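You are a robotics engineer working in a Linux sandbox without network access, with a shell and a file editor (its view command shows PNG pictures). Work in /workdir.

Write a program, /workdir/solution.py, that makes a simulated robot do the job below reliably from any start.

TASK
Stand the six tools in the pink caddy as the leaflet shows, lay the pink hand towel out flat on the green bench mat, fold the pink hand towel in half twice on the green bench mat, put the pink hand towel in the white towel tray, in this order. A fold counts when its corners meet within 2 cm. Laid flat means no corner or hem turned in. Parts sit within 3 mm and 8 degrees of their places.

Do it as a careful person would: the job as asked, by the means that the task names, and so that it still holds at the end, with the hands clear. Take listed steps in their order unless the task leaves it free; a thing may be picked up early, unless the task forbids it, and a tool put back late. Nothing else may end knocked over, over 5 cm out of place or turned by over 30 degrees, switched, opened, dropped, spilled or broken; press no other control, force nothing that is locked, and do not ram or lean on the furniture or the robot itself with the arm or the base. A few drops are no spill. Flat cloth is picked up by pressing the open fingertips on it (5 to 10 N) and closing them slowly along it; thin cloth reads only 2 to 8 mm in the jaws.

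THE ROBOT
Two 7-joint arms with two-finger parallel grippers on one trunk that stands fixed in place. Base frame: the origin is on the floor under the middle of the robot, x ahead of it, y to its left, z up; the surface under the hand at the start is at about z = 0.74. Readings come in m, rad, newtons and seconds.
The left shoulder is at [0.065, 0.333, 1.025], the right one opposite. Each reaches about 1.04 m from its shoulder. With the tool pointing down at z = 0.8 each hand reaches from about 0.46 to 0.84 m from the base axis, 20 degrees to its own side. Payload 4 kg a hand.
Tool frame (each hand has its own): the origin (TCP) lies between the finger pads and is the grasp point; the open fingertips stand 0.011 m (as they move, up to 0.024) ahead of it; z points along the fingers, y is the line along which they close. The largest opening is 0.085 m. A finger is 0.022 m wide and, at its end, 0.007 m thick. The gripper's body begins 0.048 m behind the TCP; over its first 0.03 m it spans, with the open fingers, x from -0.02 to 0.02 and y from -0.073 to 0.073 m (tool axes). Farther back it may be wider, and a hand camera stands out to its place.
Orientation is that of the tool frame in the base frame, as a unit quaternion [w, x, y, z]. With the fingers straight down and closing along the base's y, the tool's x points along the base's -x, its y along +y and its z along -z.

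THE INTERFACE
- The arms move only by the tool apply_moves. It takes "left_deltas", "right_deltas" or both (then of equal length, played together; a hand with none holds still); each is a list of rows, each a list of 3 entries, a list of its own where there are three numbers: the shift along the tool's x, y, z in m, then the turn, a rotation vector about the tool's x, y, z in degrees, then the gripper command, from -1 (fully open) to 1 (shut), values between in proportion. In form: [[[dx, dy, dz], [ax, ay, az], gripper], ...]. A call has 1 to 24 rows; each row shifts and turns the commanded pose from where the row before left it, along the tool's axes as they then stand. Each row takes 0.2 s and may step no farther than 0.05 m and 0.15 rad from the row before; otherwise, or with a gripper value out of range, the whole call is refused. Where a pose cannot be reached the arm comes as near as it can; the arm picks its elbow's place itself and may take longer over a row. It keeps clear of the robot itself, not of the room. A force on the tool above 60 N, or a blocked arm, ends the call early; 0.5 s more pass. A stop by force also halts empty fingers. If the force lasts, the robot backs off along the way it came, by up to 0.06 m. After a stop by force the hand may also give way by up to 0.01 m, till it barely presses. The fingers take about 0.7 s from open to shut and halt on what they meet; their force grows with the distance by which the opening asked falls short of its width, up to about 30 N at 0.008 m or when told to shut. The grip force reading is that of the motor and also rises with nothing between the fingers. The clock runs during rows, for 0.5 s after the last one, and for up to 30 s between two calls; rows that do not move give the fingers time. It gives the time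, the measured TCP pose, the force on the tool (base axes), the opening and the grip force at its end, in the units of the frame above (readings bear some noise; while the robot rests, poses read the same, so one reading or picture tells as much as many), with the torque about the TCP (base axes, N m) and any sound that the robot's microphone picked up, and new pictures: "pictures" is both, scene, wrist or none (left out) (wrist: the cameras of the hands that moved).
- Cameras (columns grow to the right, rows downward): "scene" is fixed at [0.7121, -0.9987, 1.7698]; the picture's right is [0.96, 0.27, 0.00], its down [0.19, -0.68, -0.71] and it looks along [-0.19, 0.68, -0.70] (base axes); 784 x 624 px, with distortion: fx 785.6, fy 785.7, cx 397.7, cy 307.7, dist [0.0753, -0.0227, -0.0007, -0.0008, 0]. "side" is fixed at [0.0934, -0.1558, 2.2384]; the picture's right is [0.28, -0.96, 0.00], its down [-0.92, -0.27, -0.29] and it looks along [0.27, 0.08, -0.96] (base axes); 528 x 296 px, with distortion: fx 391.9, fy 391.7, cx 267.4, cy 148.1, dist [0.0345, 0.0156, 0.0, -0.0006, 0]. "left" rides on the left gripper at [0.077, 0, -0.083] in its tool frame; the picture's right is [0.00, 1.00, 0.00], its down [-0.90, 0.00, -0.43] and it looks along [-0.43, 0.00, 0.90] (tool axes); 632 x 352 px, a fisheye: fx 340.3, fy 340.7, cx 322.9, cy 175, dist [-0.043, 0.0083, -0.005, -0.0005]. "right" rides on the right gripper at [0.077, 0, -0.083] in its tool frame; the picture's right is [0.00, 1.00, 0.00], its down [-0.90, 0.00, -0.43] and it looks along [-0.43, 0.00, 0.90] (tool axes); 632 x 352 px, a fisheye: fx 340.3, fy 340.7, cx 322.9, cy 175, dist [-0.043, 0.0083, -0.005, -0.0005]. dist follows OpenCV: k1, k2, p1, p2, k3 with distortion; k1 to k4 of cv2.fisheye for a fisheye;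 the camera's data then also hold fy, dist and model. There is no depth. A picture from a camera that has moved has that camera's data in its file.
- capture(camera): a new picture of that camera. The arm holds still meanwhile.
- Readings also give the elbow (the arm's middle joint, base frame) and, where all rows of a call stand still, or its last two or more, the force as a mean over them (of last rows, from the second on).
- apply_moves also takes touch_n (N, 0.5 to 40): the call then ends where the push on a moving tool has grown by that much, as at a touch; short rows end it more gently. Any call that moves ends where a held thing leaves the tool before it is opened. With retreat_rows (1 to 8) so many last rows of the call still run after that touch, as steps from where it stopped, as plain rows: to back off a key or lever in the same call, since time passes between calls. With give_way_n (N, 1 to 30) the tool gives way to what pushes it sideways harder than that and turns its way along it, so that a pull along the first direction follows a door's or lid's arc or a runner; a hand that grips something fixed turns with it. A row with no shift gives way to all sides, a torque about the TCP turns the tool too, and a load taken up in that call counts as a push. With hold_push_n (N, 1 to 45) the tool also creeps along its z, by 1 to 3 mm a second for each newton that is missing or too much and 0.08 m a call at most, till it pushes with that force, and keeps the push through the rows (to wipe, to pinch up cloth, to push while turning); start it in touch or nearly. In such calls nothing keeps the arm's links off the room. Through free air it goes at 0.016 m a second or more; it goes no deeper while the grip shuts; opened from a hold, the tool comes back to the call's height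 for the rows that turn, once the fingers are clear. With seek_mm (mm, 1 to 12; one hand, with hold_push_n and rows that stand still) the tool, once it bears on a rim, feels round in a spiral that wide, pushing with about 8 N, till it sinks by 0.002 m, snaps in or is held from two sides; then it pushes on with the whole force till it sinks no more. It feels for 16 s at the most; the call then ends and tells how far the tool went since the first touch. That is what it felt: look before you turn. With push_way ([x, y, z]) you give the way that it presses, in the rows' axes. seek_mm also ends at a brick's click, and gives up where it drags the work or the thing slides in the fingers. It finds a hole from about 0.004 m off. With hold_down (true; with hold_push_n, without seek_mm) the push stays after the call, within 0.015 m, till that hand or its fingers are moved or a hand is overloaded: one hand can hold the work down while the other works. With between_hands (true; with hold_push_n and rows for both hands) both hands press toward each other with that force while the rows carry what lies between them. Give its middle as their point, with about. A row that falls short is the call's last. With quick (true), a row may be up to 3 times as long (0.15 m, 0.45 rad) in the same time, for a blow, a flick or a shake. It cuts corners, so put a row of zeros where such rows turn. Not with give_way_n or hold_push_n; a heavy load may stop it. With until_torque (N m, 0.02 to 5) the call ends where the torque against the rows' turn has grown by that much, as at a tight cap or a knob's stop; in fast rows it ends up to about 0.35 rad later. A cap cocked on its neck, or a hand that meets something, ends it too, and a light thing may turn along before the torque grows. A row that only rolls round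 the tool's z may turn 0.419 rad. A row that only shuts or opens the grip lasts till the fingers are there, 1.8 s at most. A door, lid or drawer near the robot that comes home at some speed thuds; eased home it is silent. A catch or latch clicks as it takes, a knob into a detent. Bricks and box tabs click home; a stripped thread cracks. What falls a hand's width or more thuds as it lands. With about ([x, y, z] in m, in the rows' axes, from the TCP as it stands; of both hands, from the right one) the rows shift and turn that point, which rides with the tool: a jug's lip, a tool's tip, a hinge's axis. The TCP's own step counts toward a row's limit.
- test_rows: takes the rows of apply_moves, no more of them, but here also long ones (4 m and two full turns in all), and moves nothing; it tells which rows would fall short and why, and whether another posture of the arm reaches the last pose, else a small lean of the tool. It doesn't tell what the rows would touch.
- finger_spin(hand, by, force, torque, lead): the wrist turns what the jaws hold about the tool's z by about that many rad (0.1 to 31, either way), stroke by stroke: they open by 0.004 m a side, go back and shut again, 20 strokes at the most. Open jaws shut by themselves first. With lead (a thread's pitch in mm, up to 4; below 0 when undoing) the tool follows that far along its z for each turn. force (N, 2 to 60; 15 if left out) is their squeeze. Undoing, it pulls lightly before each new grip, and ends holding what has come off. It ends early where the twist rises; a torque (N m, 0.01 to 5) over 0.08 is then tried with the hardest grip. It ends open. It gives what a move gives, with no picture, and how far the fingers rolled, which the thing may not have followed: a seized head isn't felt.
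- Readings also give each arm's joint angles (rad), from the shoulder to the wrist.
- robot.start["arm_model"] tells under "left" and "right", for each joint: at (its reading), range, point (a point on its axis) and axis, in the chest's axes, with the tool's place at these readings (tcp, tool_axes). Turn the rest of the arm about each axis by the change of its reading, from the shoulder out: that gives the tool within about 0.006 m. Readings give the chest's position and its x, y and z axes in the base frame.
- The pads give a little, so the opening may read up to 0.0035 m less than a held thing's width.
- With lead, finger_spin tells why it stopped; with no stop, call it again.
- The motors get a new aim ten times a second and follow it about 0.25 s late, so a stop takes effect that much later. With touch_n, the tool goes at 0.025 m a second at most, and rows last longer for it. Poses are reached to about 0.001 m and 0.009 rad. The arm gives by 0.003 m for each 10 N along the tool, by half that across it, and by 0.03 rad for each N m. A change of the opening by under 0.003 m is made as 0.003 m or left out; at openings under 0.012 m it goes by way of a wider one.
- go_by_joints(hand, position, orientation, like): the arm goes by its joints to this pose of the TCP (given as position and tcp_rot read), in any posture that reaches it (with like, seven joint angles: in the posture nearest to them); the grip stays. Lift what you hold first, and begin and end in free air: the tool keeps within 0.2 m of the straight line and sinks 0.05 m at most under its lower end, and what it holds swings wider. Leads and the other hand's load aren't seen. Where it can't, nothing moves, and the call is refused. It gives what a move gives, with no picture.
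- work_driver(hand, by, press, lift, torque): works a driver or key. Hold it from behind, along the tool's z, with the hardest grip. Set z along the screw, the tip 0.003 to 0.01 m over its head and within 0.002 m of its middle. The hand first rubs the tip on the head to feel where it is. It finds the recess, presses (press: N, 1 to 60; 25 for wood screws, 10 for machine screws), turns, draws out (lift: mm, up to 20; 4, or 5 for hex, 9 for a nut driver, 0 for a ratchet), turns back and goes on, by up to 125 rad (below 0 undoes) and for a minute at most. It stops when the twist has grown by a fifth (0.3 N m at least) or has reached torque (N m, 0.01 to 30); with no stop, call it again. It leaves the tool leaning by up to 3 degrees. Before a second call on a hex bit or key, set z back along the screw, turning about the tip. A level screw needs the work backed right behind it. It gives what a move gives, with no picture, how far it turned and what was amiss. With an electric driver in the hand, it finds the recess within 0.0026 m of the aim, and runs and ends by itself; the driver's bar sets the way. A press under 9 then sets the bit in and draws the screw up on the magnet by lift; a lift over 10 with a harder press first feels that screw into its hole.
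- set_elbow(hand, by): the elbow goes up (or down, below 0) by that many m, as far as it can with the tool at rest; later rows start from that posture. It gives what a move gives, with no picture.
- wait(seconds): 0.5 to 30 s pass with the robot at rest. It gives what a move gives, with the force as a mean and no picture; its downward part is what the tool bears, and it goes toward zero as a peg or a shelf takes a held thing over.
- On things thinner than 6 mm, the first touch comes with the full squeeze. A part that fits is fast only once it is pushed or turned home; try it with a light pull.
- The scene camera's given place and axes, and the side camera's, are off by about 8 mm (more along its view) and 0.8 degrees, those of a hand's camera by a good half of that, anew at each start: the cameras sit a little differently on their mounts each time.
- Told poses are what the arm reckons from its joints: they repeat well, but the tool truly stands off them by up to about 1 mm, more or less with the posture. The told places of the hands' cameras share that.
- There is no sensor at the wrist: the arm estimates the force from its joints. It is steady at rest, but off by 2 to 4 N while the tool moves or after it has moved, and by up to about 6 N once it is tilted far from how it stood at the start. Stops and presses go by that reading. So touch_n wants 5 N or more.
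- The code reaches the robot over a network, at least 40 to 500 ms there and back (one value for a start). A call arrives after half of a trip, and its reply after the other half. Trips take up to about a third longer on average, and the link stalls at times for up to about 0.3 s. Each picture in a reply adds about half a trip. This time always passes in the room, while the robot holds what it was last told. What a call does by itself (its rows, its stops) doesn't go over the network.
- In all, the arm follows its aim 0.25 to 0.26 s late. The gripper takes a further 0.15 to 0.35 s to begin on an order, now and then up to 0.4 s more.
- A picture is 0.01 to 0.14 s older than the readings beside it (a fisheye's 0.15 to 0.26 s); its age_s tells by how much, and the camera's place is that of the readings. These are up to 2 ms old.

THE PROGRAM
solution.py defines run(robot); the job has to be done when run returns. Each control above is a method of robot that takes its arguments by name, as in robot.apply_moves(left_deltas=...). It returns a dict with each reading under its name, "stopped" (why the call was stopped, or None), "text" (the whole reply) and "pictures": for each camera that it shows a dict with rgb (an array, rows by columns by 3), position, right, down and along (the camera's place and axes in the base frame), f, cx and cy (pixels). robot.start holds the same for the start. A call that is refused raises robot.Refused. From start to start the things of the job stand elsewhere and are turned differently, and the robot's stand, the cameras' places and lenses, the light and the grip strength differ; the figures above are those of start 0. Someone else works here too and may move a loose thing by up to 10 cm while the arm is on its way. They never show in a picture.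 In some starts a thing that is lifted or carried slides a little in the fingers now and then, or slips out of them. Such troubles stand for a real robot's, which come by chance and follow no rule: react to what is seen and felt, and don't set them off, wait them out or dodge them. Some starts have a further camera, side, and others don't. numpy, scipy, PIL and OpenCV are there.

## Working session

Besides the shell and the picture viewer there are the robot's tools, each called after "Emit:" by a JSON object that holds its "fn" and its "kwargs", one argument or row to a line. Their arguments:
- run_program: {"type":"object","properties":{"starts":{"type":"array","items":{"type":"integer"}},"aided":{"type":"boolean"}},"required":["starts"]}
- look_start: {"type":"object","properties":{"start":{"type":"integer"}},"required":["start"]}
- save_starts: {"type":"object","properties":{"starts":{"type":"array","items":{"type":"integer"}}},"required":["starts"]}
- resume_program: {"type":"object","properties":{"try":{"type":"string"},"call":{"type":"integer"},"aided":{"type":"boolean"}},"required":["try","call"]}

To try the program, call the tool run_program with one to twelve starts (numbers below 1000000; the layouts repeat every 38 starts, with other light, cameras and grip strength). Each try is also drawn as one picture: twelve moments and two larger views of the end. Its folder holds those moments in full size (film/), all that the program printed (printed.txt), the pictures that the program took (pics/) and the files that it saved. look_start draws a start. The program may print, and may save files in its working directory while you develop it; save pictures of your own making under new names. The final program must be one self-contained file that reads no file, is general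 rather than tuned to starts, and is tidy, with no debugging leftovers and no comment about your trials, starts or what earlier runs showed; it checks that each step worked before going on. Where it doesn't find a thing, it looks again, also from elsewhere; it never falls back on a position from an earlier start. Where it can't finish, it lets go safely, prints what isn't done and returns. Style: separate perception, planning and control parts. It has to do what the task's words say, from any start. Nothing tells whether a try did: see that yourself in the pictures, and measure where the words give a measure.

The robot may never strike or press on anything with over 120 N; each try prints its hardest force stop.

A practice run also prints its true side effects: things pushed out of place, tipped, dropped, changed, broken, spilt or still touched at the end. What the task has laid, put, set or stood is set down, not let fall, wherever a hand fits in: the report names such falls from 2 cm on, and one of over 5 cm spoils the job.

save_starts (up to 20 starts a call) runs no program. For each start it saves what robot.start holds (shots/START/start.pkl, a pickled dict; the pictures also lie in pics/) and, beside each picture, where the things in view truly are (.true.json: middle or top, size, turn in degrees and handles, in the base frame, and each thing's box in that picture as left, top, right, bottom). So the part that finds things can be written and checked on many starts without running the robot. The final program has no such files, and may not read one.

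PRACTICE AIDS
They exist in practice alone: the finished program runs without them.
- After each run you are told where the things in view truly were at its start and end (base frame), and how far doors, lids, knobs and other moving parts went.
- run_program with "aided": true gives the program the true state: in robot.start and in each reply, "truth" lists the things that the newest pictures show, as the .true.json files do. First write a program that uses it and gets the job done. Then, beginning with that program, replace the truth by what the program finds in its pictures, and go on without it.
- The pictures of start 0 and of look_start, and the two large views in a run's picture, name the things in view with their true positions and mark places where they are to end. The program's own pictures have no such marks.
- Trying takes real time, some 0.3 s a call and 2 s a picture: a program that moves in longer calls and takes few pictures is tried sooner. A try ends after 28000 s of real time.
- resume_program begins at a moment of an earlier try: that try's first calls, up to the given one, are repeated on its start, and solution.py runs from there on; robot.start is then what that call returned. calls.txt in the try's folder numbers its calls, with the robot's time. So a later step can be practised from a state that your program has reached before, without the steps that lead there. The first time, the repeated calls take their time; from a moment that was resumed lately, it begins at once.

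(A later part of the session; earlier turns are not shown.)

```bash
cd /workdir && cat dev/build.sh dev/parts.txt && wc -l src/*.py dev/*.py && cat src/a_core.py src/b_model.py
```

```text
#!/bin/bash
# build.sh [extra dev files...]
cd /workdir; for f in $(cat dev/parts.txt); do cat src/$f.py; done > solution.py
for f in "$@"; do cat dev/$f.py >> solution.py; done
python3 -m py_compile solution.py && wc -l solution.py
a_core b_model c_cam c_fit c_find c_towel d_kin d_plan e_rig e_tools f_run
   107 src/a_core.py
   239 src/b_model.py
     1 src/b_model0.py
   103 src/c_cam.py
   164 src/c_find.py
   147 src/c_fit.py
    24 src/c_towel.py
    99 src/d_kin.py
   237 src/d_plan.py
   175 src/e_rig.py
   207 src/e_tools.py
     6 src/f_run.py
    24 dev/L.py
    28 dev/col.py
    10 dev/crop.py
    34 dev/fitcad.py
    58 dev/hooks.py
    17 dev/lib.py
    16 dev/mont.py
    44 dev/ovl.py
    23 dev/prof.py
    10 dev/show.py
    10 dev/t1.py
    12 dev/t2.py
    20 dev/t3.py
    11 dev/t_kin.py
    18 dev/tab.py
    17 dev/x1.py
    17 dev/x2.py
    28 dev/x3.py
    54 dev/x_base.py
    22 dev/x_cam.py
    75 dev/x_ctl.py
    29 dev/x_kin.py
  2086 total
"""Fills the manicure caddy, then spreads the hand towel, folds it twice and puts it in the tray.

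The file has four parts: models of the things, perception (pictures to poses), planning (poses to
grasps and arm postures) and control (moves, and the checked steps of the job).
"""
import functools
import itertools
import math
from dataclasses import dataclass, field

import cv2
import numpy as np
from scipy import ndimage
from scipy.optimize import least_squares
from scipy.spatial.transform import Rotation

# ======================================================================================
# Geometry
# ======================================================================================

HANDS = ("left", "right")
UP = np.array([0.0, 0.0, 1.0])
TOOL_DOWN = np.diag([-1.0, 1.0, -1.0])


def rot(axis, degrees):
    """Rotation matrix about 'x', 'y', 'z' or a vector."""
    if isinstance(axis, str):
        axis = np.eye(3)["xyz".index(axis)]
    return Rotation.from_rotvec(unit(axis) * math.radians(degrees)).as_matrix()


def unit(v):
    v = np.asarray(v, float)
    return v / (np.linalg.norm(v, axis=-1, keepdims=True) + 1e-12)


def at_height(xy, z):
    xy = np.asarray(xy, float)[..., :2]
    return np.concatenate([xy, np.full(xy.shape[:-1] + (1,), z)], axis=-1)


def heading(v):
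    return math.degrees(math.atan2(v[1], v[0]))


def direction(degrees):
    return np.array([math.cos(math.radians(degrees)), math.sin(math.radians(degrees))])


def wrap(degrees, period=360.0):
    return (degrees + period / 2) % period - period / 2


def hand_axes(yaw, pitch=0.0):
    """Fingers down, turned by yaw; a pitch above 0 points them toward the camera's side."""
    return rot("z", yaw) @ TOOL_DOWN @ rot("y", pitch)


class Pose:
    """A rigid placement: position p and axes R."""

    def __init__(self, p, R=None):
        self.p = np.array(p, float)
        self.R = np.eye(3) if R is None else np.array(R, float)

    def __matmul__(self, other):
        return Pose(self.p + self.R @ other.p, self.R @ other.R)

    def inverse(self):
        return Pose(-self.R.T @ self.p, self.R.T)

    def to_world(self, points):
        return np.asarray(points, float) @ self.R.T + self.p

    def to_local(self, points):
        return (np.asarray(points, float) - self.p) @ self.R

    def shifted(self, by):
        return Pose(self.p + by, self.R)

    def raised(self, by):
        return self.shifted(UP * by)

    def nudged(self, twist):
        """Shifted by twist[:3] and turned by twist[3:], both along its own axes."""
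        return self @ Pose(twist[:3], Rotation.from_rotvec(twist[3:]).as_matrix())

    def turn_to(self, other):
        return Rotation.from_matrix(self.R.T @ other.R).as_rotvec()

    def toward(self, other, share):
        turn = Rotation.from_rotvec(self.turn_to(other) * share).as_matrix()
        return Pose(self.p + (other.p - self.p) * share, self.R @ turn)

    @property
    def yaw(self):
        return heading(self.R[:, 0])


def upright(xy, z, yaw):
    return Pose(at_height(xy, z), rot("z", yaw))


class Setback(Exception):
    """A step did not work out."""



# ======================================================================================
# Models: the sizes and colours of the robot and of the things
# ======================================================================================

UPPER_ARM, FOREARM, TCP_TO_WRIST = 0.4208, 0.3144, 0.3095
FULL_OPENING = 0.085
CAMERA_ON_HAND = np.array([0.077, 0.0, -0.083])
BENCH_Z = 0.74
SOCKET_FLOOR = 0.004

# Ranges of hue (degrees), saturation and lightness (1 for the grey bench top).
COLOURS = {
    "mat": ((136, 172), (0.14, 0.6), (0.15, 1.7)),
    "towel": ((-36, -7), (0.25, 1.1), (0.1, 2.0)),
    "caddy": ((-5, 20), (0.12, 0.42), (0.4, 2.2)),
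    "wood": ((29, 46), (0.24, 0.64), (0.35, 1.8)),
    "amber": ((34.5, 52), (0.63, 1.1), (0.25, 1.9)),
    "orange": ((16, 33.5), (0.6, 1.1), (0.25, 1.9)),
    "purple": ((-102, -50), (0.28, 1.1), (0.05, 2.2)),
    "green": ((56, 128), (0.42, 1.1), (0.1, 1.0)),
    "teal": ((52, 178), (0.14, 0.75), (0.1, 0.9)),
    "glass": ((60, 205), (0.04, 0.16), (0.5, 2.0)),
    "bristle": ((-4, 29), (0.11, 0.55), (0.3, 1.8)),
    "black": (None, (-1.0, 1.1), (-1.0, 0.33)),
    "white": (None, (-1.0, 0.23), (0.55, 2.5)),
}


def ellipse(a, b, count=20):
    t = np.arange(count) * 2 * math.pi / count
    return np.c_[a * np.cos(t), b * np.sin(t)]


def circle(diameter):
    return ellipse(diameter / 2, diameter / 2)


def rounded_box(length, width, radius, count=4):
    corners = []
    for k, signs in enumerate([(1, 1), (-1, 1), (-1, -1), (1, -1)]):
        centre = np.array(signs) * [length / 2 - radius, width / 2 - radius]
        corners += [centre + radius * direction(90 * k + t) for t in np.linspace(0, 90, count)]
    return np.array(corners)


def box(length, width):
    return np.array([(1, 1), (-1, 1), (-1, -1), (1, -1)]) * [length / 2, width / 2]


def hexagon(across_flats):
    return np.array([across_flats / math.sqrt(3) * direction(30 + 60 * k) for k in range(6)])


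def triangle(to_side, to_tip):
    """An even triangle with cut tips; one tip points along +y."""
    half = (2 * to_side - to_tip) / math.sqrt(3)
    return np.array([to_tip * direction(t) + side * half * direction(t + 90)
                     for t in (90, 210, 330) for side in (-1, 1)])


def points_along(starts, ends, spacing):
    """Evenly spread points on straight edges, and the edges' directions there."""
    counts = np.maximum(1, np.round(np.linalg.norm(ends - starts, axis=1) / spacing)).astype(int)
    edge = np.repeat(np.arange(len(counts)), counts)
    share = (np.arange(len(edge)) - np.repeat(np.cumsum(counts) - counts, counts) + 0.5) / counts[edge]
    return starts[edge] + share[:, None] * (ends - starts)[edge], unit(ends - starts)[edge]


class Solid:
    """A convex piece of one colour: a section raised from z0 to z1, at the top scaled and shifted."""

    def __init__(self, colour, section, z0, z1, taper=1.0, lean=(0.0, 0.0)):
        self.colour, self.section, self.z0, self.z1 = colour, section, z0, z1
        low, high = at_height(section, z0), at_height(section * taper + lean, z1)
        n = len(section)
        side = unit(np.cross(np.roll(low, -1, axis=0) - low, high - low))
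        self.normals = np.vstack([side, -UP, UP])
        self.offsets = np.r_[(side * low).sum(axis=1), -z0, z1]
        self.corners = np.r_[low, high]
        self.centre = self.corners.mean(axis=0)
        index = np.arange(n)
        self.starts = np.r_[low, high, low]
        self.ends = np.r_[np.roll(low, -1, axis=0), np.roll(high, -1, axis=0), high]
        self.faces = np.c_[np.r_[index, index, index], np.r_[[n] * n, [n + 1] * n, np.roll(index, 1)]]

    def outline(self, eye, spacing):
        """Points and directions along the edges that bound the piece as seen from the eye."""
        facing = self.normals @ eye > self.offsets
        edges = facing[self.faces[:, 0]] != facing[self.faces[:, 1]]
        return points_along(self.starts[edges], self.ends[edges], spacing)

    def hides(self, eye, points, swell=0.0):
        """Which of the points have the piece between them and the eye."""
        start = self.normals @ eye - self.offsets - swell
        rate = (points - eye) @ self.normals.T
        with np.errstate(divide="ignore", invalid="ignore"):
            t = -start / rate
        enter = np.where(rate < 0, t, -np.inf).max(axis=-1)
        leave = np.where(rate >= 0, t, np.inf).min(axis=-1)
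        return (enter < leave) & (enter < 1) & (leave > 0)

    def gaps(self, points):
        """How far each point is outside the piece, at the least; below 0 inside."""
        return (points @ self.normals.T - self.offsets).max(axis=-1)


def block(x, y, z, lean=(0.0, 0.0)):
    """A box between the given pairs of bounds."""
    return Solid(None, box(np.ptp(x), np.ptp(y)) + [np.mean(x), np.mean(y)], min(z), max(z), lean=lean)


@dataclass(eq=False)
class Shape:
    """A thing in its own frame: the origin under its middle, z up."""
    name: str
    solids: list
    holes: list = field(default_factory=list)
    spacing: float = 0.002

    @property
    def height(self):
        return max(solid.z1 for solid in self.solids)

    @property
    def footprint(self):
        return self.solids[0].section

    def wireframe(self):
        """Points on all edges, one for each small cell of space that they pass."""
        points = np.vstack([np.r_[solid.corners, points_along(solid.starts, solid.ends, 0.008)[0]]
                            for solid in self.solids])
        return points[np.unique(np.round(points / 0.005), axis=0, return_index=True)[1]]

    def gaps(self, points):
        return np.min([solid.gaps(points) for solid in self.solids], axis=0)

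    def hides(self, eye, points, swell=0.0):
        return np.any([solid.hides(eye, points, swell) for solid in self.solids], axis=0)


@dataclass(eq=False)
class Tool(Shape):
    """A tool, with its sockets and how it is gripped.

    It looks the same again after a turn by its symmetry. Flats are the turns of the hand against
    it at which the pads meet faces; at the turn lying_flat they close level when it lies on its
    side. The fingertips come down to grip_height above its foot.
    """
    hole: np.ndarray = None
    in_caddy: float = 0.0
    in_board: float = 0.0
    symmetry: int = 360
    flats: tuple = (0,)
    lying_flat: int = 0
    grip_height: float = 0.0


ROUND = 30
PEN_SECTION = triangle(0.0055, 0.0101)

# In the order of the leaflet's steps.
TOOLS = [
    Tool("almond oil bottle",
         [Solid("amber", circle(0.026), 0, 0.042), Solid("amber", circle(0.026), 0.042, 0.047, 0.7),
          Solid("amber", circle(0.016), 0.047, 0.08)],
         hole=circle(0.0272), in_caddy=-0.095, in_board=0.0205, symmetry=ROUND, flats=tuple(range(0, 180, ROUND)),
         grip_height=0.051),
    Tool("shine block", [Solid("purple", box(0.024, 0.024), 0, 0.09)],
         hole=box(0.0252, 0.0252), in_caddy=-0.055, in_board=0.1015, symmetry=90, flats=(0, 90), grip_height=0.054),
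    Tool("dusting brush",
         [Solid("black", hexagon(0.018), 0, 0.058), Solid("amber", circle(0.017), 0.058, 0.068),
          Solid("bristle", circle(0.016), 0.068, 0.087, 1.72), Solid("bristle", circle(0.0275), 0.087, 0.098, 0.7)],
         hole=hexagon(0.0192), in_caddy=0.0175, in_board=-0.103, symmetry=60, flats=(30, 90, 150), lying_flat=30,
         grip_height=0.039),
    Tool("glass nail file",
         [Solid("teal", box(0.016, 0.004), 0, 0.048), Solid("glass", box(0.016, 0.004), 0.048, 0.124)],
         hole=box(0.0172, 0.0052), in_caddy=-0.0175, in_board=0.0615, symmetry=180, lying_flat=90, grip_height=0.07),
    Tool("balm stick",
         [Solid("green", ellipse(0.013, 0.008), 0, 0.046), Solid("white", ellipse(0.013, 0.008), 0.046, 0.074)],
         hole=ellipse(0.0136, 0.0086), in_caddy=0.095, in_board=-0.0605, symmetry=180, lying_flat=90,
         grip_height=0.043),
    Tool("corrector pen", [Solid("orange", PEN_SECTION, 0, 0.078), Solid("white", PEN_SECTION, 0.078, 0.112)],
         hole=triangle(0.0061, 0.0107), in_caddy=0.055, in_board=-0.02, symmetry=120, flats=(0, 60, 120),
         lying_flat=90, grip_height=0.062),
]
CADDY = Shape("caddy", [Solid("caddy", rounded_box(0.24, 0.07, 0.011), 0, 0.04)],
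              [at_height(tool.hole + [tool.in_caddy, 0], 0.039) for tool in TOOLS], 0.005)
BOARD = Shape("parts board", [Solid("wood", rounded_box(0.246, 0.08, 0.008), 0, 0.024)],
              [at_height(tool.hole + [tool.in_board, 0], 0.0235) for tool in TOOLS], 0.005)
MAT = Shape("bench mat", [Solid("mat", rounded_box(0.42, 0.40, 0.02), -0.001, 0)], spacing=0.008)
TRAY = Shape("towel tray", [Solid("white", rounded_box(0.215, 0.265, 0.02), 0, 0.03)], spacing=0.008)

# The fixed furniture, and the space in which the leaflet may stand, in the mat's frame.
BENCH_FRONT = -0.238
FURNITURE = Shape("furniture", [block((-1.0, 1.0), (0.62, 0.7), (-0.7, 1.5)),
                                block((0.245, 0.6), (-0.7, 0.7), (0.62, 1.5))])
LEAFLET_SPACE = Shape("leaflet", [block((0.175, 0.4), (-0.28, 0.36), (0, 0.27), lean=(0.1, 0))])
ROBOT_STAND = Shape("stand", [block((-0.3, 0.14), (-0.6, 0.6), (0.5, 0.875))])


def socket(tool, holder, holder_pose):
    """Where the tool stands in the caddy or in the board."""
    return holder_pose @ Pose([tool.in_caddy if holder is CADDY else tool.in_board, 0, SOCKET_FLOOR])


def lying(tool, foot_xy, bearing):
    """The tool on its side on the bench, its top toward the bearing."""
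    R = rot("z", bearing) @ rot("y", 90) @ rot("z", -tool.lying_flat)
    return Pose(at_height(foot_xy, BENCH_Z - (tool.solids[0].corners @ R[2]).min()), R)


def fingertip_reach(opening):
    """How far the fingertips stand ahead of the TCP."""
    return 0.024 - 0.013 * (opening / FULL_OPENING) ** 2.4


def gripper(opening):
    return gripper_opened_by(round(max(opening, 0.0) * 1000))


@functools.cache
def gripper_opened_by(millimetres):
    """Fingers, their links, body, wrist and camera, in the tool frame."""
    half, tip = millimetres / 2000, fingertip_reach(millimetres / 1000)
    solids = []
    for side in (-1, 1):
        solids += [block((-0.011, 0.011), (side * half, side * (half + 0.008)), (tip - 0.018, tip)),
                   block((-0.011, 0.011), (side * half, side * (half + 0.015)), (tip - 0.04, tip - 0.018)),
                   block((-0.02, 0.02), (side * (half + 0.004), side * (half + 0.03)), (-0.048, tip - 0.04))]
    span = min(0.073, half + 0.052)
    return Shape("gripper", solids + [
        block((-0.02, 0.02), (-span, span), (-0.11, -0.048)),
        Solid(None, ellipse(0.046, 0.046, 8), -0.24, -0.078),
        block((-0.055, 0), (-0.017, 0.017), (-0.125, -0.082)),
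        block((0.04, 0.102), (-0.015, 0.015), (-0.125, -0.075)),
        block((0.03, 0.082), (-0.047, 0.047), (-0.175, -0.13))])
```

```bash
cd /workdir && cat src/c_cam.py src/c_fit.py
```

```text
# ======================================================================================
# Perception
# ======================================================================================


def grey_of(rgb, known=None):
    """The logarithm of the colour that the grey bench top has in a picture.

    With the grey that the same camera showed before, only the brightness is found anew.
    """
    pixels = np.log(cv2.blur(rgb, (5, 5))[::4, ::4].reshape(-1, 3) + 6.0)
    pixels = pixels[pixels.mean(axis=1) > 4.2]
    grey = np.full(3, 5.1) if known is None else known
    for width in (0.25, 0.1, 0.05) if known is None else (0.06,):
        plain = pixels[np.ptp(pixels - grey, axis=1) < width]
        if len(plain) > 600:
            cast = np.median(plain - plain.mean(axis=1, keepdims=True), axis=0) if known is None else grey
            grey = cast - cast.mean() + np.median(plain.mean(axis=1))
    return grey


def ramp(value, low, high, soft):
    return np.clip((value - low) / soft + 0.5, 0, 1) * np.clip((high - value) / soft + 0.5, 0, 1)


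def colour_match(tones, colour):
    """How well (0 to 1) the tones, as View.tones gives them, fit a named colour."""
    (hue, saturation, light), (hues, saturations, lights) = tones, COLOURS[colour]
    match = ramp(light, *lights, 0.06) * ramp(saturation, *saturations, 0.03)
    if hues:
        half = (hues[1] - hues[0]) / 2
        match = match * ramp(wrap(hue - hues[0] - half), -half, half, 3.0)
    return match.astype(np.float32)


def sample(image, pixels):
    """Bilinear lookup at any array of pixel positions; 0 outside the picture."""
    flat = np.asarray(pixels, np.float32).reshape(-1, 2)
    grid = np.resize(flat, (len(flat) // 1024 + 1, 1024, 2))
    values = cv2.remap(image, grid, None, cv2.INTER_LINEAR).reshape((-1,) + image.shape[2:])
    return values[:len(flat)].reshape(np.shape(pixels)[:-1] + image.shape[2:])


class View:
    """One picture with its camera model."""

    def __init__(self, picture, mount_error=None, known_grey=None):
        self.rgb = np.ascontiguousarray(picture["rgb"], np.uint8)
        self.image = cv2.GaussianBlur(self.rgb.astype(np.float32), (0, 0), 0.7)
        self.grey = grey_of(self.rgb, known_grey)
        self.image_tones = self.tones(self.image)
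        self.usable = np.ones(self.rgb.shape[:2], np.float32)
        self.matches = {}
        u, _, v = np.linalg.svd(np.array([picture["right"], picture["down"], picture["along"]], float).T)
        self.told = Pose(picture["position"], u @ v)
        self.pose = self.told if mount_error is None else self.told.nudged(mount_error)
        self.focal = np.array([picture["f"], picture.get("fy", picture["f"])], float)
        self.centre = np.array([picture["cx"], picture["cy"]], float)
        self.dist = np.array(picture.get("dist", np.zeros(5)), float)
        self.fisheye = picture.get("model") == "fisheye"

    def tones(self, colours):
        """Hue (degrees), saturation and lightness, with the camera's colour cast taken out."""
        red, green, blue = np.moveaxis((colours + 6.0) * np.exp(-self.grey).astype(np.float32), -1, 0)
        light = np.maximum(np.maximum(red, green), blue)
        hue = np.degrees(np.arctan2(math.sqrt(3) * (green - blue), 2 * red - green - blue))
        return hue, (light - np.minimum(np.minimum(red, green), blue)) / (light + 0.03), light

    def match(self, colour):
        if colour not in self.matches:
            self.matches[colour] = colour_match(self.image_tones, colour) * self.usable
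        return self.matches[colour]

    def blank_out(self, solids, pose, border):
        """Marks what these solids cover, and so many pixels around, as not to be used."""
        for solid in solids:
            hull = cv2.convexHull(np.round(self.project(pose.to_world(solid.corners))).astype(np.int32))
            cv2.fillConvexPoly(self.usable, hull, 0.0)
            cv2.polylines(self.usable, [hull], True, 0.0, 2 * border)
        self.matches = {}

    def project(self, points, pose=None):
        X, k = (pose or self.pose).to_local(points), self.dist
        if self.fisheye:
            r = np.hypot(X[..., 0], X[..., 1]) + 1e-12
            t = np.minimum(np.arctan2(r, X[..., 2]), 1.5)
            t2 = t * t
            xy = X[..., :2] * (t * (1 + t2 * (k[0] + t2 * (k[1] + t2 * (k[2] + t2 * k[3])))) / r)[..., None]
        else:
            x, y = np.moveaxis(np.clip(X[..., :2] / np.maximum(X[..., 2:], 1e-3), -1.5, 1.5), -1, 0)
            r2 = x * x + y * y
            gain = 1 + r2 * (k[0] + r2 * (k[1] + r2 * k[4]))
            xy = np.stack([x * gain + 2 * k[2] * x * y + k[3] * (r2 + 2 * x * x),
                           y * gain + 2 * k[3] * x * y + k[2] * (r2 + 2 * y * y)], axis=-1)
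        return xy * self.focal + self.centre

    def shows(self, colour, points):
        return sample(self.match(colour), self.project(points))

    def covers(self, points):
        return sample(self.usable, self.project(points))


# ---------------------------------------------------------------- fitting models to edges


@dataclass
class Sighting:
    """One thing in one view: where it is thought to be, and what may stand before it."""
    view: View
    shape: Shape
    pose: Pose
    others: dict = field(default_factory=dict)
    camera: Pose = None


def in_sight(points, eye, things, swell=0.0):
    """Which of the points are hidden by none of the things (shapes with their poses)."""
    shown = np.ones(len(points), bool)
    for shape, pose in things.items():
        shown &= ~shape.hides(pose.to_local(eye), pose.to_local(points), swell)
    return shown


def expected_edges(sighting):
    """The visible edges of a thing: points, directions, colour, and a point on their inner side."""
    shape, pose, camera = sighting.shape, sighting.pose, sighting.camera or sighting.view.pose
    eye = pose.to_local(camera.p)
    edges = []
    for solid in shape.solids:
        points, along = solid.outline(eye, shape.spacing)
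        shown = in_sight(pose.to_world(points), camera.p, sighting.others, 0.0005)
        for other in shape.solids:
            if other is not solid:
                shown &= ~other.hides(eye, points, -0.0004)
        edges.append((points[shown], along[shown], solid.colour, solid.centre, False))
    for rim in shape.holes:
        points, along = points_along(rim, np.roll(rim, -1, axis=0), 0.002)
        shown = in_sight(pose.to_world(points), camera.p, sighting.others, 0.0015)
        edges.append((points[shown], along[shown], shape.solids[0].colour, rim.mean(axis=0), True))
    return [edge for edge in edges if len(edge[0])]


def measure_edges(sighting, reach):
    """Seeks each expected edge point across its edge, up to reach pixels away.

    Gives the points in the thing's frame, their normals in the picture, where along these each
    was found, and how clearly (0 to 1).
    """
    view, pose = sighting.view, sighting.pose
    steps = np.arange(-reach - 2.5, reach + 2.51, 0.5)
    found = [(np.zeros((0, 3)), np.zeros((0, 2)), np.zeros(0), np.zeros(0))]
    for points, along, colour, middle, is_hole in expected_edges(sighting):
        pixels = view.project(pose.to_world(points), sighting.camera)
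        tangent = unit(view.project(pose.to_world(points + 1e-4 * along), sighting.camera) - pixels)
        normal = tangent[:, ::-1] * [1, -1]
        inward = view.project(pose.to_world(points + 0.01 * (middle - points)), sighting.camera) - pixels
        normal *= np.where(((normal * inward).sum(axis=1) > 0) == is_hole, 1, -1)[:, None]
        keep = np.min([sample(view.usable, pixels + t * normal) for t in (-3, 3)], axis=0) > 0.99
        if not keep.any():
            continue
        points, pixels, tangent, normal = points[keep], pixels[keep], tangent[keep], normal[keep]
        line = pixels[:, None] + steps[:, None] * normal[:, None]
        profile = np.mean([sample(view.image, line + t * tangent[:, None]) for t in (-1, 0, 1)], axis=0)
        change = profile[:, 6:-4] - profile[:, 4:-6]
        level = profile[:, :-10].mean(axis=-1) + profile[:, 10:].mean(axis=-1) + 30
        match = colour_match(view.tones(profile), colour)
        if is_hole:
            slope, gate = np.maximum(-change.mean(axis=-1), 0), match[:, :-10]
        else:
            slope, gate = np.linalg.norm(change, axis=-1), match[:, :-10] * (1 - match[:, 10:])
        peak = slope >= ndimage.maximum_filter1d(slope, 3, axis=1, mode="constant", cval=np.inf)
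        clarity = np.minimum(slope / level / 0.02, 4.0) * gate * peak
        best = np.argmax(clarity * np.exp(-0.5 * (steps[5:-5] / reach) ** 2), axis=1).clip(1, slope.shape[1] - 2)
        rows = np.arange(len(best))
        before, top, after = (slope[rows, best + k] for k in (-1, 0, 1))
        offset = steps[5:-5][best] + 0.25 * np.clip((after - before) / (2 * top - before - after + 1e-6), -1, 1)
        found.append((points, normal, (pixels * normal).sum(axis=1) + offset, np.minimum(clarity[rows, best], 1.0)))
    return [np.concatenate(column) for column in zip(*found)]


@dataclass
class Fit:
    """The unknowns that were found, and how many edge points were expected and were met."""
    values: np.ndarray
    expected: int
    met: int

    @property
    def share(self):
        return self.met / max(self.expected, 1)


def fit_edges(sightings_for, leeway, reaches=(8, 5, 3, 2)):
    """Finds the unknowns (zero give or take leeway) that lay the expected edges on the seen ones."""
    leeway = np.array(leeway, float)
    x = np.zeros(len(leeway))
    for reach in reaches:
        measured = [measure_edges(sighting, reach) for sighting in sightings_for(x * leeway)]
        clarity = np.concatenate([m[3] for m in measured])

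        def misfit(x):
            return np.concatenate([(s.view.project(s.pose.to_world(points), s.camera) * normal).sum(axis=1) - place
                                   for s, (points, normal, place, _) in zip(sightings_for(x * leeway), measured)])

        error = misfit(x)
        J = np.array([(misfit(x + 1e-3 * e) - error) / 1e-3 for e in np.eye(len(x))]).T
        step = np.zeros(len(x))
        for scale in np.geomspace(reach, max(0.5, reach / 5), 6):
            weight = clarity / (1 + ((error + J @ step) / scale) ** 2) ** 2
            step = -np.linalg.solve(J.T @ (J * weight[:, None]) + np.eye(len(x)), J.T @ (weight * error) + x)
        x = x + step
    return Fit(x * leeway, len(error), int(((np.abs(error + J @ step) < 1.2) & (clarity > 0.3)).sum()))


def slid(pose, values):
    """The pose after a shift (x, y) and a turn in the bench's plane."""
    return Pose(pose.p + [values[0], values[1], 0], rot("z", math.degrees(values[2])) @ pose.R)


def without(things, *shapes):
    return {shape: pose for shape, pose in things.items() if shape not in shapes and shape is not MAT}


def track(shape, pose, views, things, reaches=(8, 5, 3, 2), leeway=(0.004, 0.004, 0.1)):
    """Refines the pose of a thing on the bench. Gives the pose and the fit."""
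    others = without(things, shape)
    if isinstance(shape, Tool) and shape.symmetry == ROUND and pose.R[2, 2] > 0.9:
        leeway = (leeway[0], leeway[1], 1e-4)
    fit = fit_edges(lambda x: [Sighting(view, shape, slid(pose, x), others) for view in views], leeway, reaches)
    return slid(pose, fit.values), fit


def calibrate(views, things, loose, reaches=(14, 10, 7, 5, 3, 2, 2)):
    """Finds how a camera sits off its told place, from the edges of caddy and mat.

    The poses of the loose things are found along with it. Gives the error, these poses and the fit.
    """
    def poses(x):
        return {shape: slid(things[shape], x[6 + 3 * k:]) for k, shape in enumerate(loose)}

    def sightings(x):
        placed = {**things, **poses(x)}
        return [Sighting(view, shape, placed[shape], without(things, shape), view.told.nudged(x[:6]))
                for view in views for shape in (CADDY, MAT)]

    fit = fit_edges(sightings, [0.005] * 3 + [0.01] * 3 + [0.01, 0.01, 0.03] * len(loose), reaches)
    return fit.values[:6], poses(fit.values), fit
```

```bash
cd /workdir && cat src/c_find.py src/c_towel.py
```

```text
# ---------------------------------------------------------------- finding things


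class Chart:
    """A grid over a part of the bench; rows run along x, columns along y."""

    def __init__(self, low, high, cell):
        self.low, self.cell = np.array(low[:2], float), cell
        self.xy = np.moveaxis(np.mgrid[low[0]:high[0]:cell, low[1]:high[1]:cell], 0, -1)

    def index(self, xy):
        """Column and row of places on the bench."""
        return ((np.asarray(xy)[..., :2] - self.low) / self.cell)[..., ::-1]

    def place(self, index):
        return self.low + np.asarray(index, float)[..., ::-1] * self.cell

    def shows(self, views, colours, z):
        points = at_height(self.xy, z)
        return np.max([view.shows(colour, points) for view in views for colour in colours], axis=0)


def bench_chart(mat, cell):
    return Chart(mat.p[:2] + [BENCH_FRONT - 0.02, -0.75], mat.p[:2] + [0.26, 0.63], cell)


def off_footprint(shape, pose, xy):
    """How far places on the bench lie outside an upright thing's footprint; below 0 inside."""
    solid = shape.solids[0]
    return (pose.to_local(at_height(xy, 0.0))[..., :2] @ solid.normals[:-2, :2].T - solid.offsets[:-2]).max(axis=-1)


def best_stamp(shape, evidence, chart, yaws, band, ring):
    """Where the footprint has most evidence in a band inside its rim and least in a ring outside.

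    Gives the pose and the difference of the two means.
    """
    count = math.ceil((np.linalg.norm(shape.footprint, axis=1).max() + ring) / chart.cell)
    stamp = np.moveaxis(np.mgrid[-count:count + 1, -count:count + 1], 0, -1) * chart.cell
    best = (None, -np.inf)
    for yaw in yaws:
        depth = off_footprint(shape, upright((0, 0), 0, yaw), stamp)
        inside, outside = ramp(depth, -band, 0, chart.cell), ramp(depth, 0, ring, chart.cell)
        kernel = (inside / inside.sum() - outside / outside.sum()).astype(np.float32)
        score = cv2.filter2D(evidence.astype(np.float32), -1, kernel, borderType=cv2.BORDER_CONSTANT)
        cell = np.unravel_index(score.argmax(), score.shape)
        if score[cell] > best[1]:
            best = (upright(chart.xy[cell], BENCH_Z, yaw), float(score[cell]))
    return best


def find_mat(views):
    chart = Chart((0.0, -0.8), (1.2, 0.8), 0.005)
    pose, score = best_stamp(MAT, chart.shows(views, ("mat", "towel"), BENCH_Z), chart, [0], 0.06, 0.04)
    return pose if score > 0.2 else None


def find_holder(shape, views, things):
    """The caddy or the board; its holes tell which way round it stands."""
    chart = bench_chart(things[MAT], 0.004)
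    evidence = chart.shows(views, [shape.solids[0].colour], BENCH_Z + 0.7 * shape.height)
    pose, score = best_stamp(shape, evidence, chart, range(0, 180, 4), 0.025, 0.02)
    if score < 0.25:
        return None
    fits = [track(shape, pose @ Pose(np.zeros(3), rot("z", turn)), views, things, (12, 8, 5, 3, 2), (0.01, 0.01, 0.1))
            for turn in (0, 180)]
    pose, fit = max(fits, key=lambda found: found[1].met)
    return pose if fit.share > 0.25 else None


def find_tray(view, mat):
    """The tray, by the thin bright line of its rim."""
    chart = bench_chart(mat, 0.0025)
    _, saturation, light = view.image_tones
    ridge = cv2.morphologyEx(np.log(light), cv2.MORPH_TOPHAT, np.ones((7, 7), np.uint8))
    ridge = np.minimum(ridge / 0.1, 1.0) * (saturation < 0.15) * (light > 0.7) * view.usable
    evidence = sample(ridge.astype(np.float32), view.project(at_height(chart.xy, BENCH_Z + TRAY.height)))
    pose, score = best_stamp(TRAY, evidence, chart, np.arange(-90, 90, 1.5), 0.004, 0.012)
    return pose if score > 0.25 else None


def likeness(tool, feet, axis, views):
    """How well the views show a tool with its foot at each of these places and its top along the axis."""
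    score = {solid.colour: np.zeros(len(feet)) for solid in tool.solids}
    count = {solid.colour: np.zeros(len(feet)) for solid in tool.solids}
    for view in views:
        front = view.pose.p - feet - axis * tool.height / 2
        front = unit(front - (front @ axis)[:, None] * axis)
        side = np.cross(axis, front)
        for solid in tool.solids:
            near, far = solid.offsets[:-2].min(), np.linalg.norm(solid.corners[:, :2], axis=1).max() + 0.004
            probes = [(feet + z * axis + near * front, [feet + z * axis + sign * far * side for sign in (-1, 1)], 1)
                      for z in np.arange(solid.z0 + 0.004, solid.z1, 0.008)]
            if solid is tool.solids[-1]:
                top = feet + tool.height * axis
                probes.append((top, [top - far * front + 0.003 * axis], 3))
            for inside, outside, weight in probes:
                beside = 0 if solid.colour == "white" else np.mean([view.shows(solid.colour, p) for p in outside], axis=0)
                score[solid.colour] += weight * view.shows(solid.colour, inside) * (1 - 0.7 * beside)
                count[solid.colour] += weight * view.covers(inside)
    shares = [score[colour] / (count[colour] + 1) for colour in score]
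    return (np.mean(shares, axis=0) + np.min(shares, axis=0)) / 2


def tool_guesses(tool, views, things):
    """Poses worth a closer look: in either socket, standing loose, lying."""
    guesses = [socket(tool, holder, things[holder]) for holder in (BOARD, CADDY) if holder in things]
    xy = bench_chart(things[MAT], 0.003).xy.reshape(-1, 2)
    key = [solid for solid in tool.solids if solid.colour != "white"][-1]
    stances = [[upright((0, 0), BENCH_Z, 0)], [lying(tool, (0, 0), bearing) for bearing in range(0, 360, 12)]]
    for poses in stances:
        spots = at_height(xy, poses[0].to_world(key.centre)[2])
        spots = spots[np.mean([view.shows(key.colour, spots) for view in views], axis=0) > 0.55 - 0.1 * min(len(views), 3)]
        spots = spots[::len(spots) * len(poses) // 20000 + 1]
        if len(spots):
            feet = [spots - pose.R @ key.centre for pose in poses]
            scores = np.array([likeness(tool, f, pose.R[:, 2], views) for f, pose in zip(feet, poses)])
            k, i = np.unravel_index(scores.argmax(), scores.shape)
            turns = [0] if len(poses) > 1 else range(0, tool.symmetry, 20 if tool.symmetry > ROUND else ROUND)
            if scores[k, i] > 0.2:
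                guesses += [Pose(feet[k][i], poses[k].R @ rot("z", turn)) for turn in turns]
    return guesses


def stands(pose):
    return pose.R[2, 2] > 0.9


def find_tool(tool, views, things):
    """The pose of a tool that the views bear out best, or None."""
    best, most = None, 0.0
    for guess in tool_guesses(tool, views, things):
        in_socket = stands(guess) and guess.p[2] > BENCH_Z + SOCKET_FLOOR / 2
        pose, fit = track(tool, guess, views, things, leeway=(0.001, 0.001, 0.01) if in_socket else (0.005, 0.005, 0.2))
        if in_socket:
            possible = np.linalg.norm(pose.p - guess.p) < 0.005
        else:
            possible = not stands(pose) or all(off_footprint(holder, things[holder], pose.p) > 0
                                               for holder in (BOARD, CADDY) if holder in things)
        colours = likeness(tool, pose.p[None], pose.R[:, 2], views)[0]
        score = colours * fit.share * math.sqrt(fit.met)
        if possible and fit.met >= 20 and fit.share > 0.25 and colours > 0.2 and score > most:
            best, most = pose, score
    return best


def find_held(tool, held, hand, view):
    """Refines how a tool sits in the hand; it may have slid along the pads or turned between them."""
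    def moved(start, x):
        in_pads = Pose(x[:3], Rotation.from_rotvec([x[3], x[4], 0]).as_matrix())
        return in_pads @ start @ Pose(np.zeros(3), rot("z", math.degrees(x[5])))

    leeway = [0.002, 0.0004, 0.0015, 0.005, 0.02, 1e-4 if tool.symmetry == ROUND else 0.02]
    best = None
    for slide, tip in [(0, 0), (0.005, 0), (0.01, 0), (0.017, 0), (0, 6), (0, -6), (0, 14), (0, -14), (0.008, 8), (0.008, -8)]:
        start = Pose(np.zeros(3), rot("y", tip)) @ held @ Pose(-slide * UP)
        fit = fit_edges(lambda x: [Sighting(view, tool, hand @ moved(start, x))], leeway)
        if best is None or fit.share > best[1].share + 0.08:
            best = (moved(start, fit.values), fit)
        if best[1].share > 0.8:
            break
    return best


# ---------------------------------------------------------------- the towel's outline


def towel_outline(views, mat, z=BENCH_Z + 0.003):
    """The outline of the towel from above, counterclockwise, or None."""
    chart = bench_chart(mat, 0.0015)
    mask = ndimage.binary_opening(chart.shows(views, ["towel"], z) > 0.5)
    mask = ndimage.binary_closing(mask, iterations=2)
    contours, _ = cv2.findContours(mask.astype(np.uint8), cv2.RETR_EXTERNAL, cv2.CHAIN_APPROX_NONE)
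    if not contours:
        return None
    outline = chart.place(max(contours, key=cv2.contourArea)[:, 0])
    area = cv2.contourArea(outline.astype(np.float32), oriented=True)
    return outline[::int(np.sign(area))] if abs(area) > 0.004 else None


def heap_of(outline):
    """The crumpled towel as a thing to keep clear of: its shape and pose."""
    middle = outline.mean(axis=0)
    hull = cv2.convexHull((outline - middle).astype(np.float32))
    section = cv2.approxPolyDP(hull, 0.005, True)[:, 0].astype(float)
    return Shape("towel", [Solid("towel", section, 0, 0.05)]), upright(middle, BENCH_Z, 0)
```

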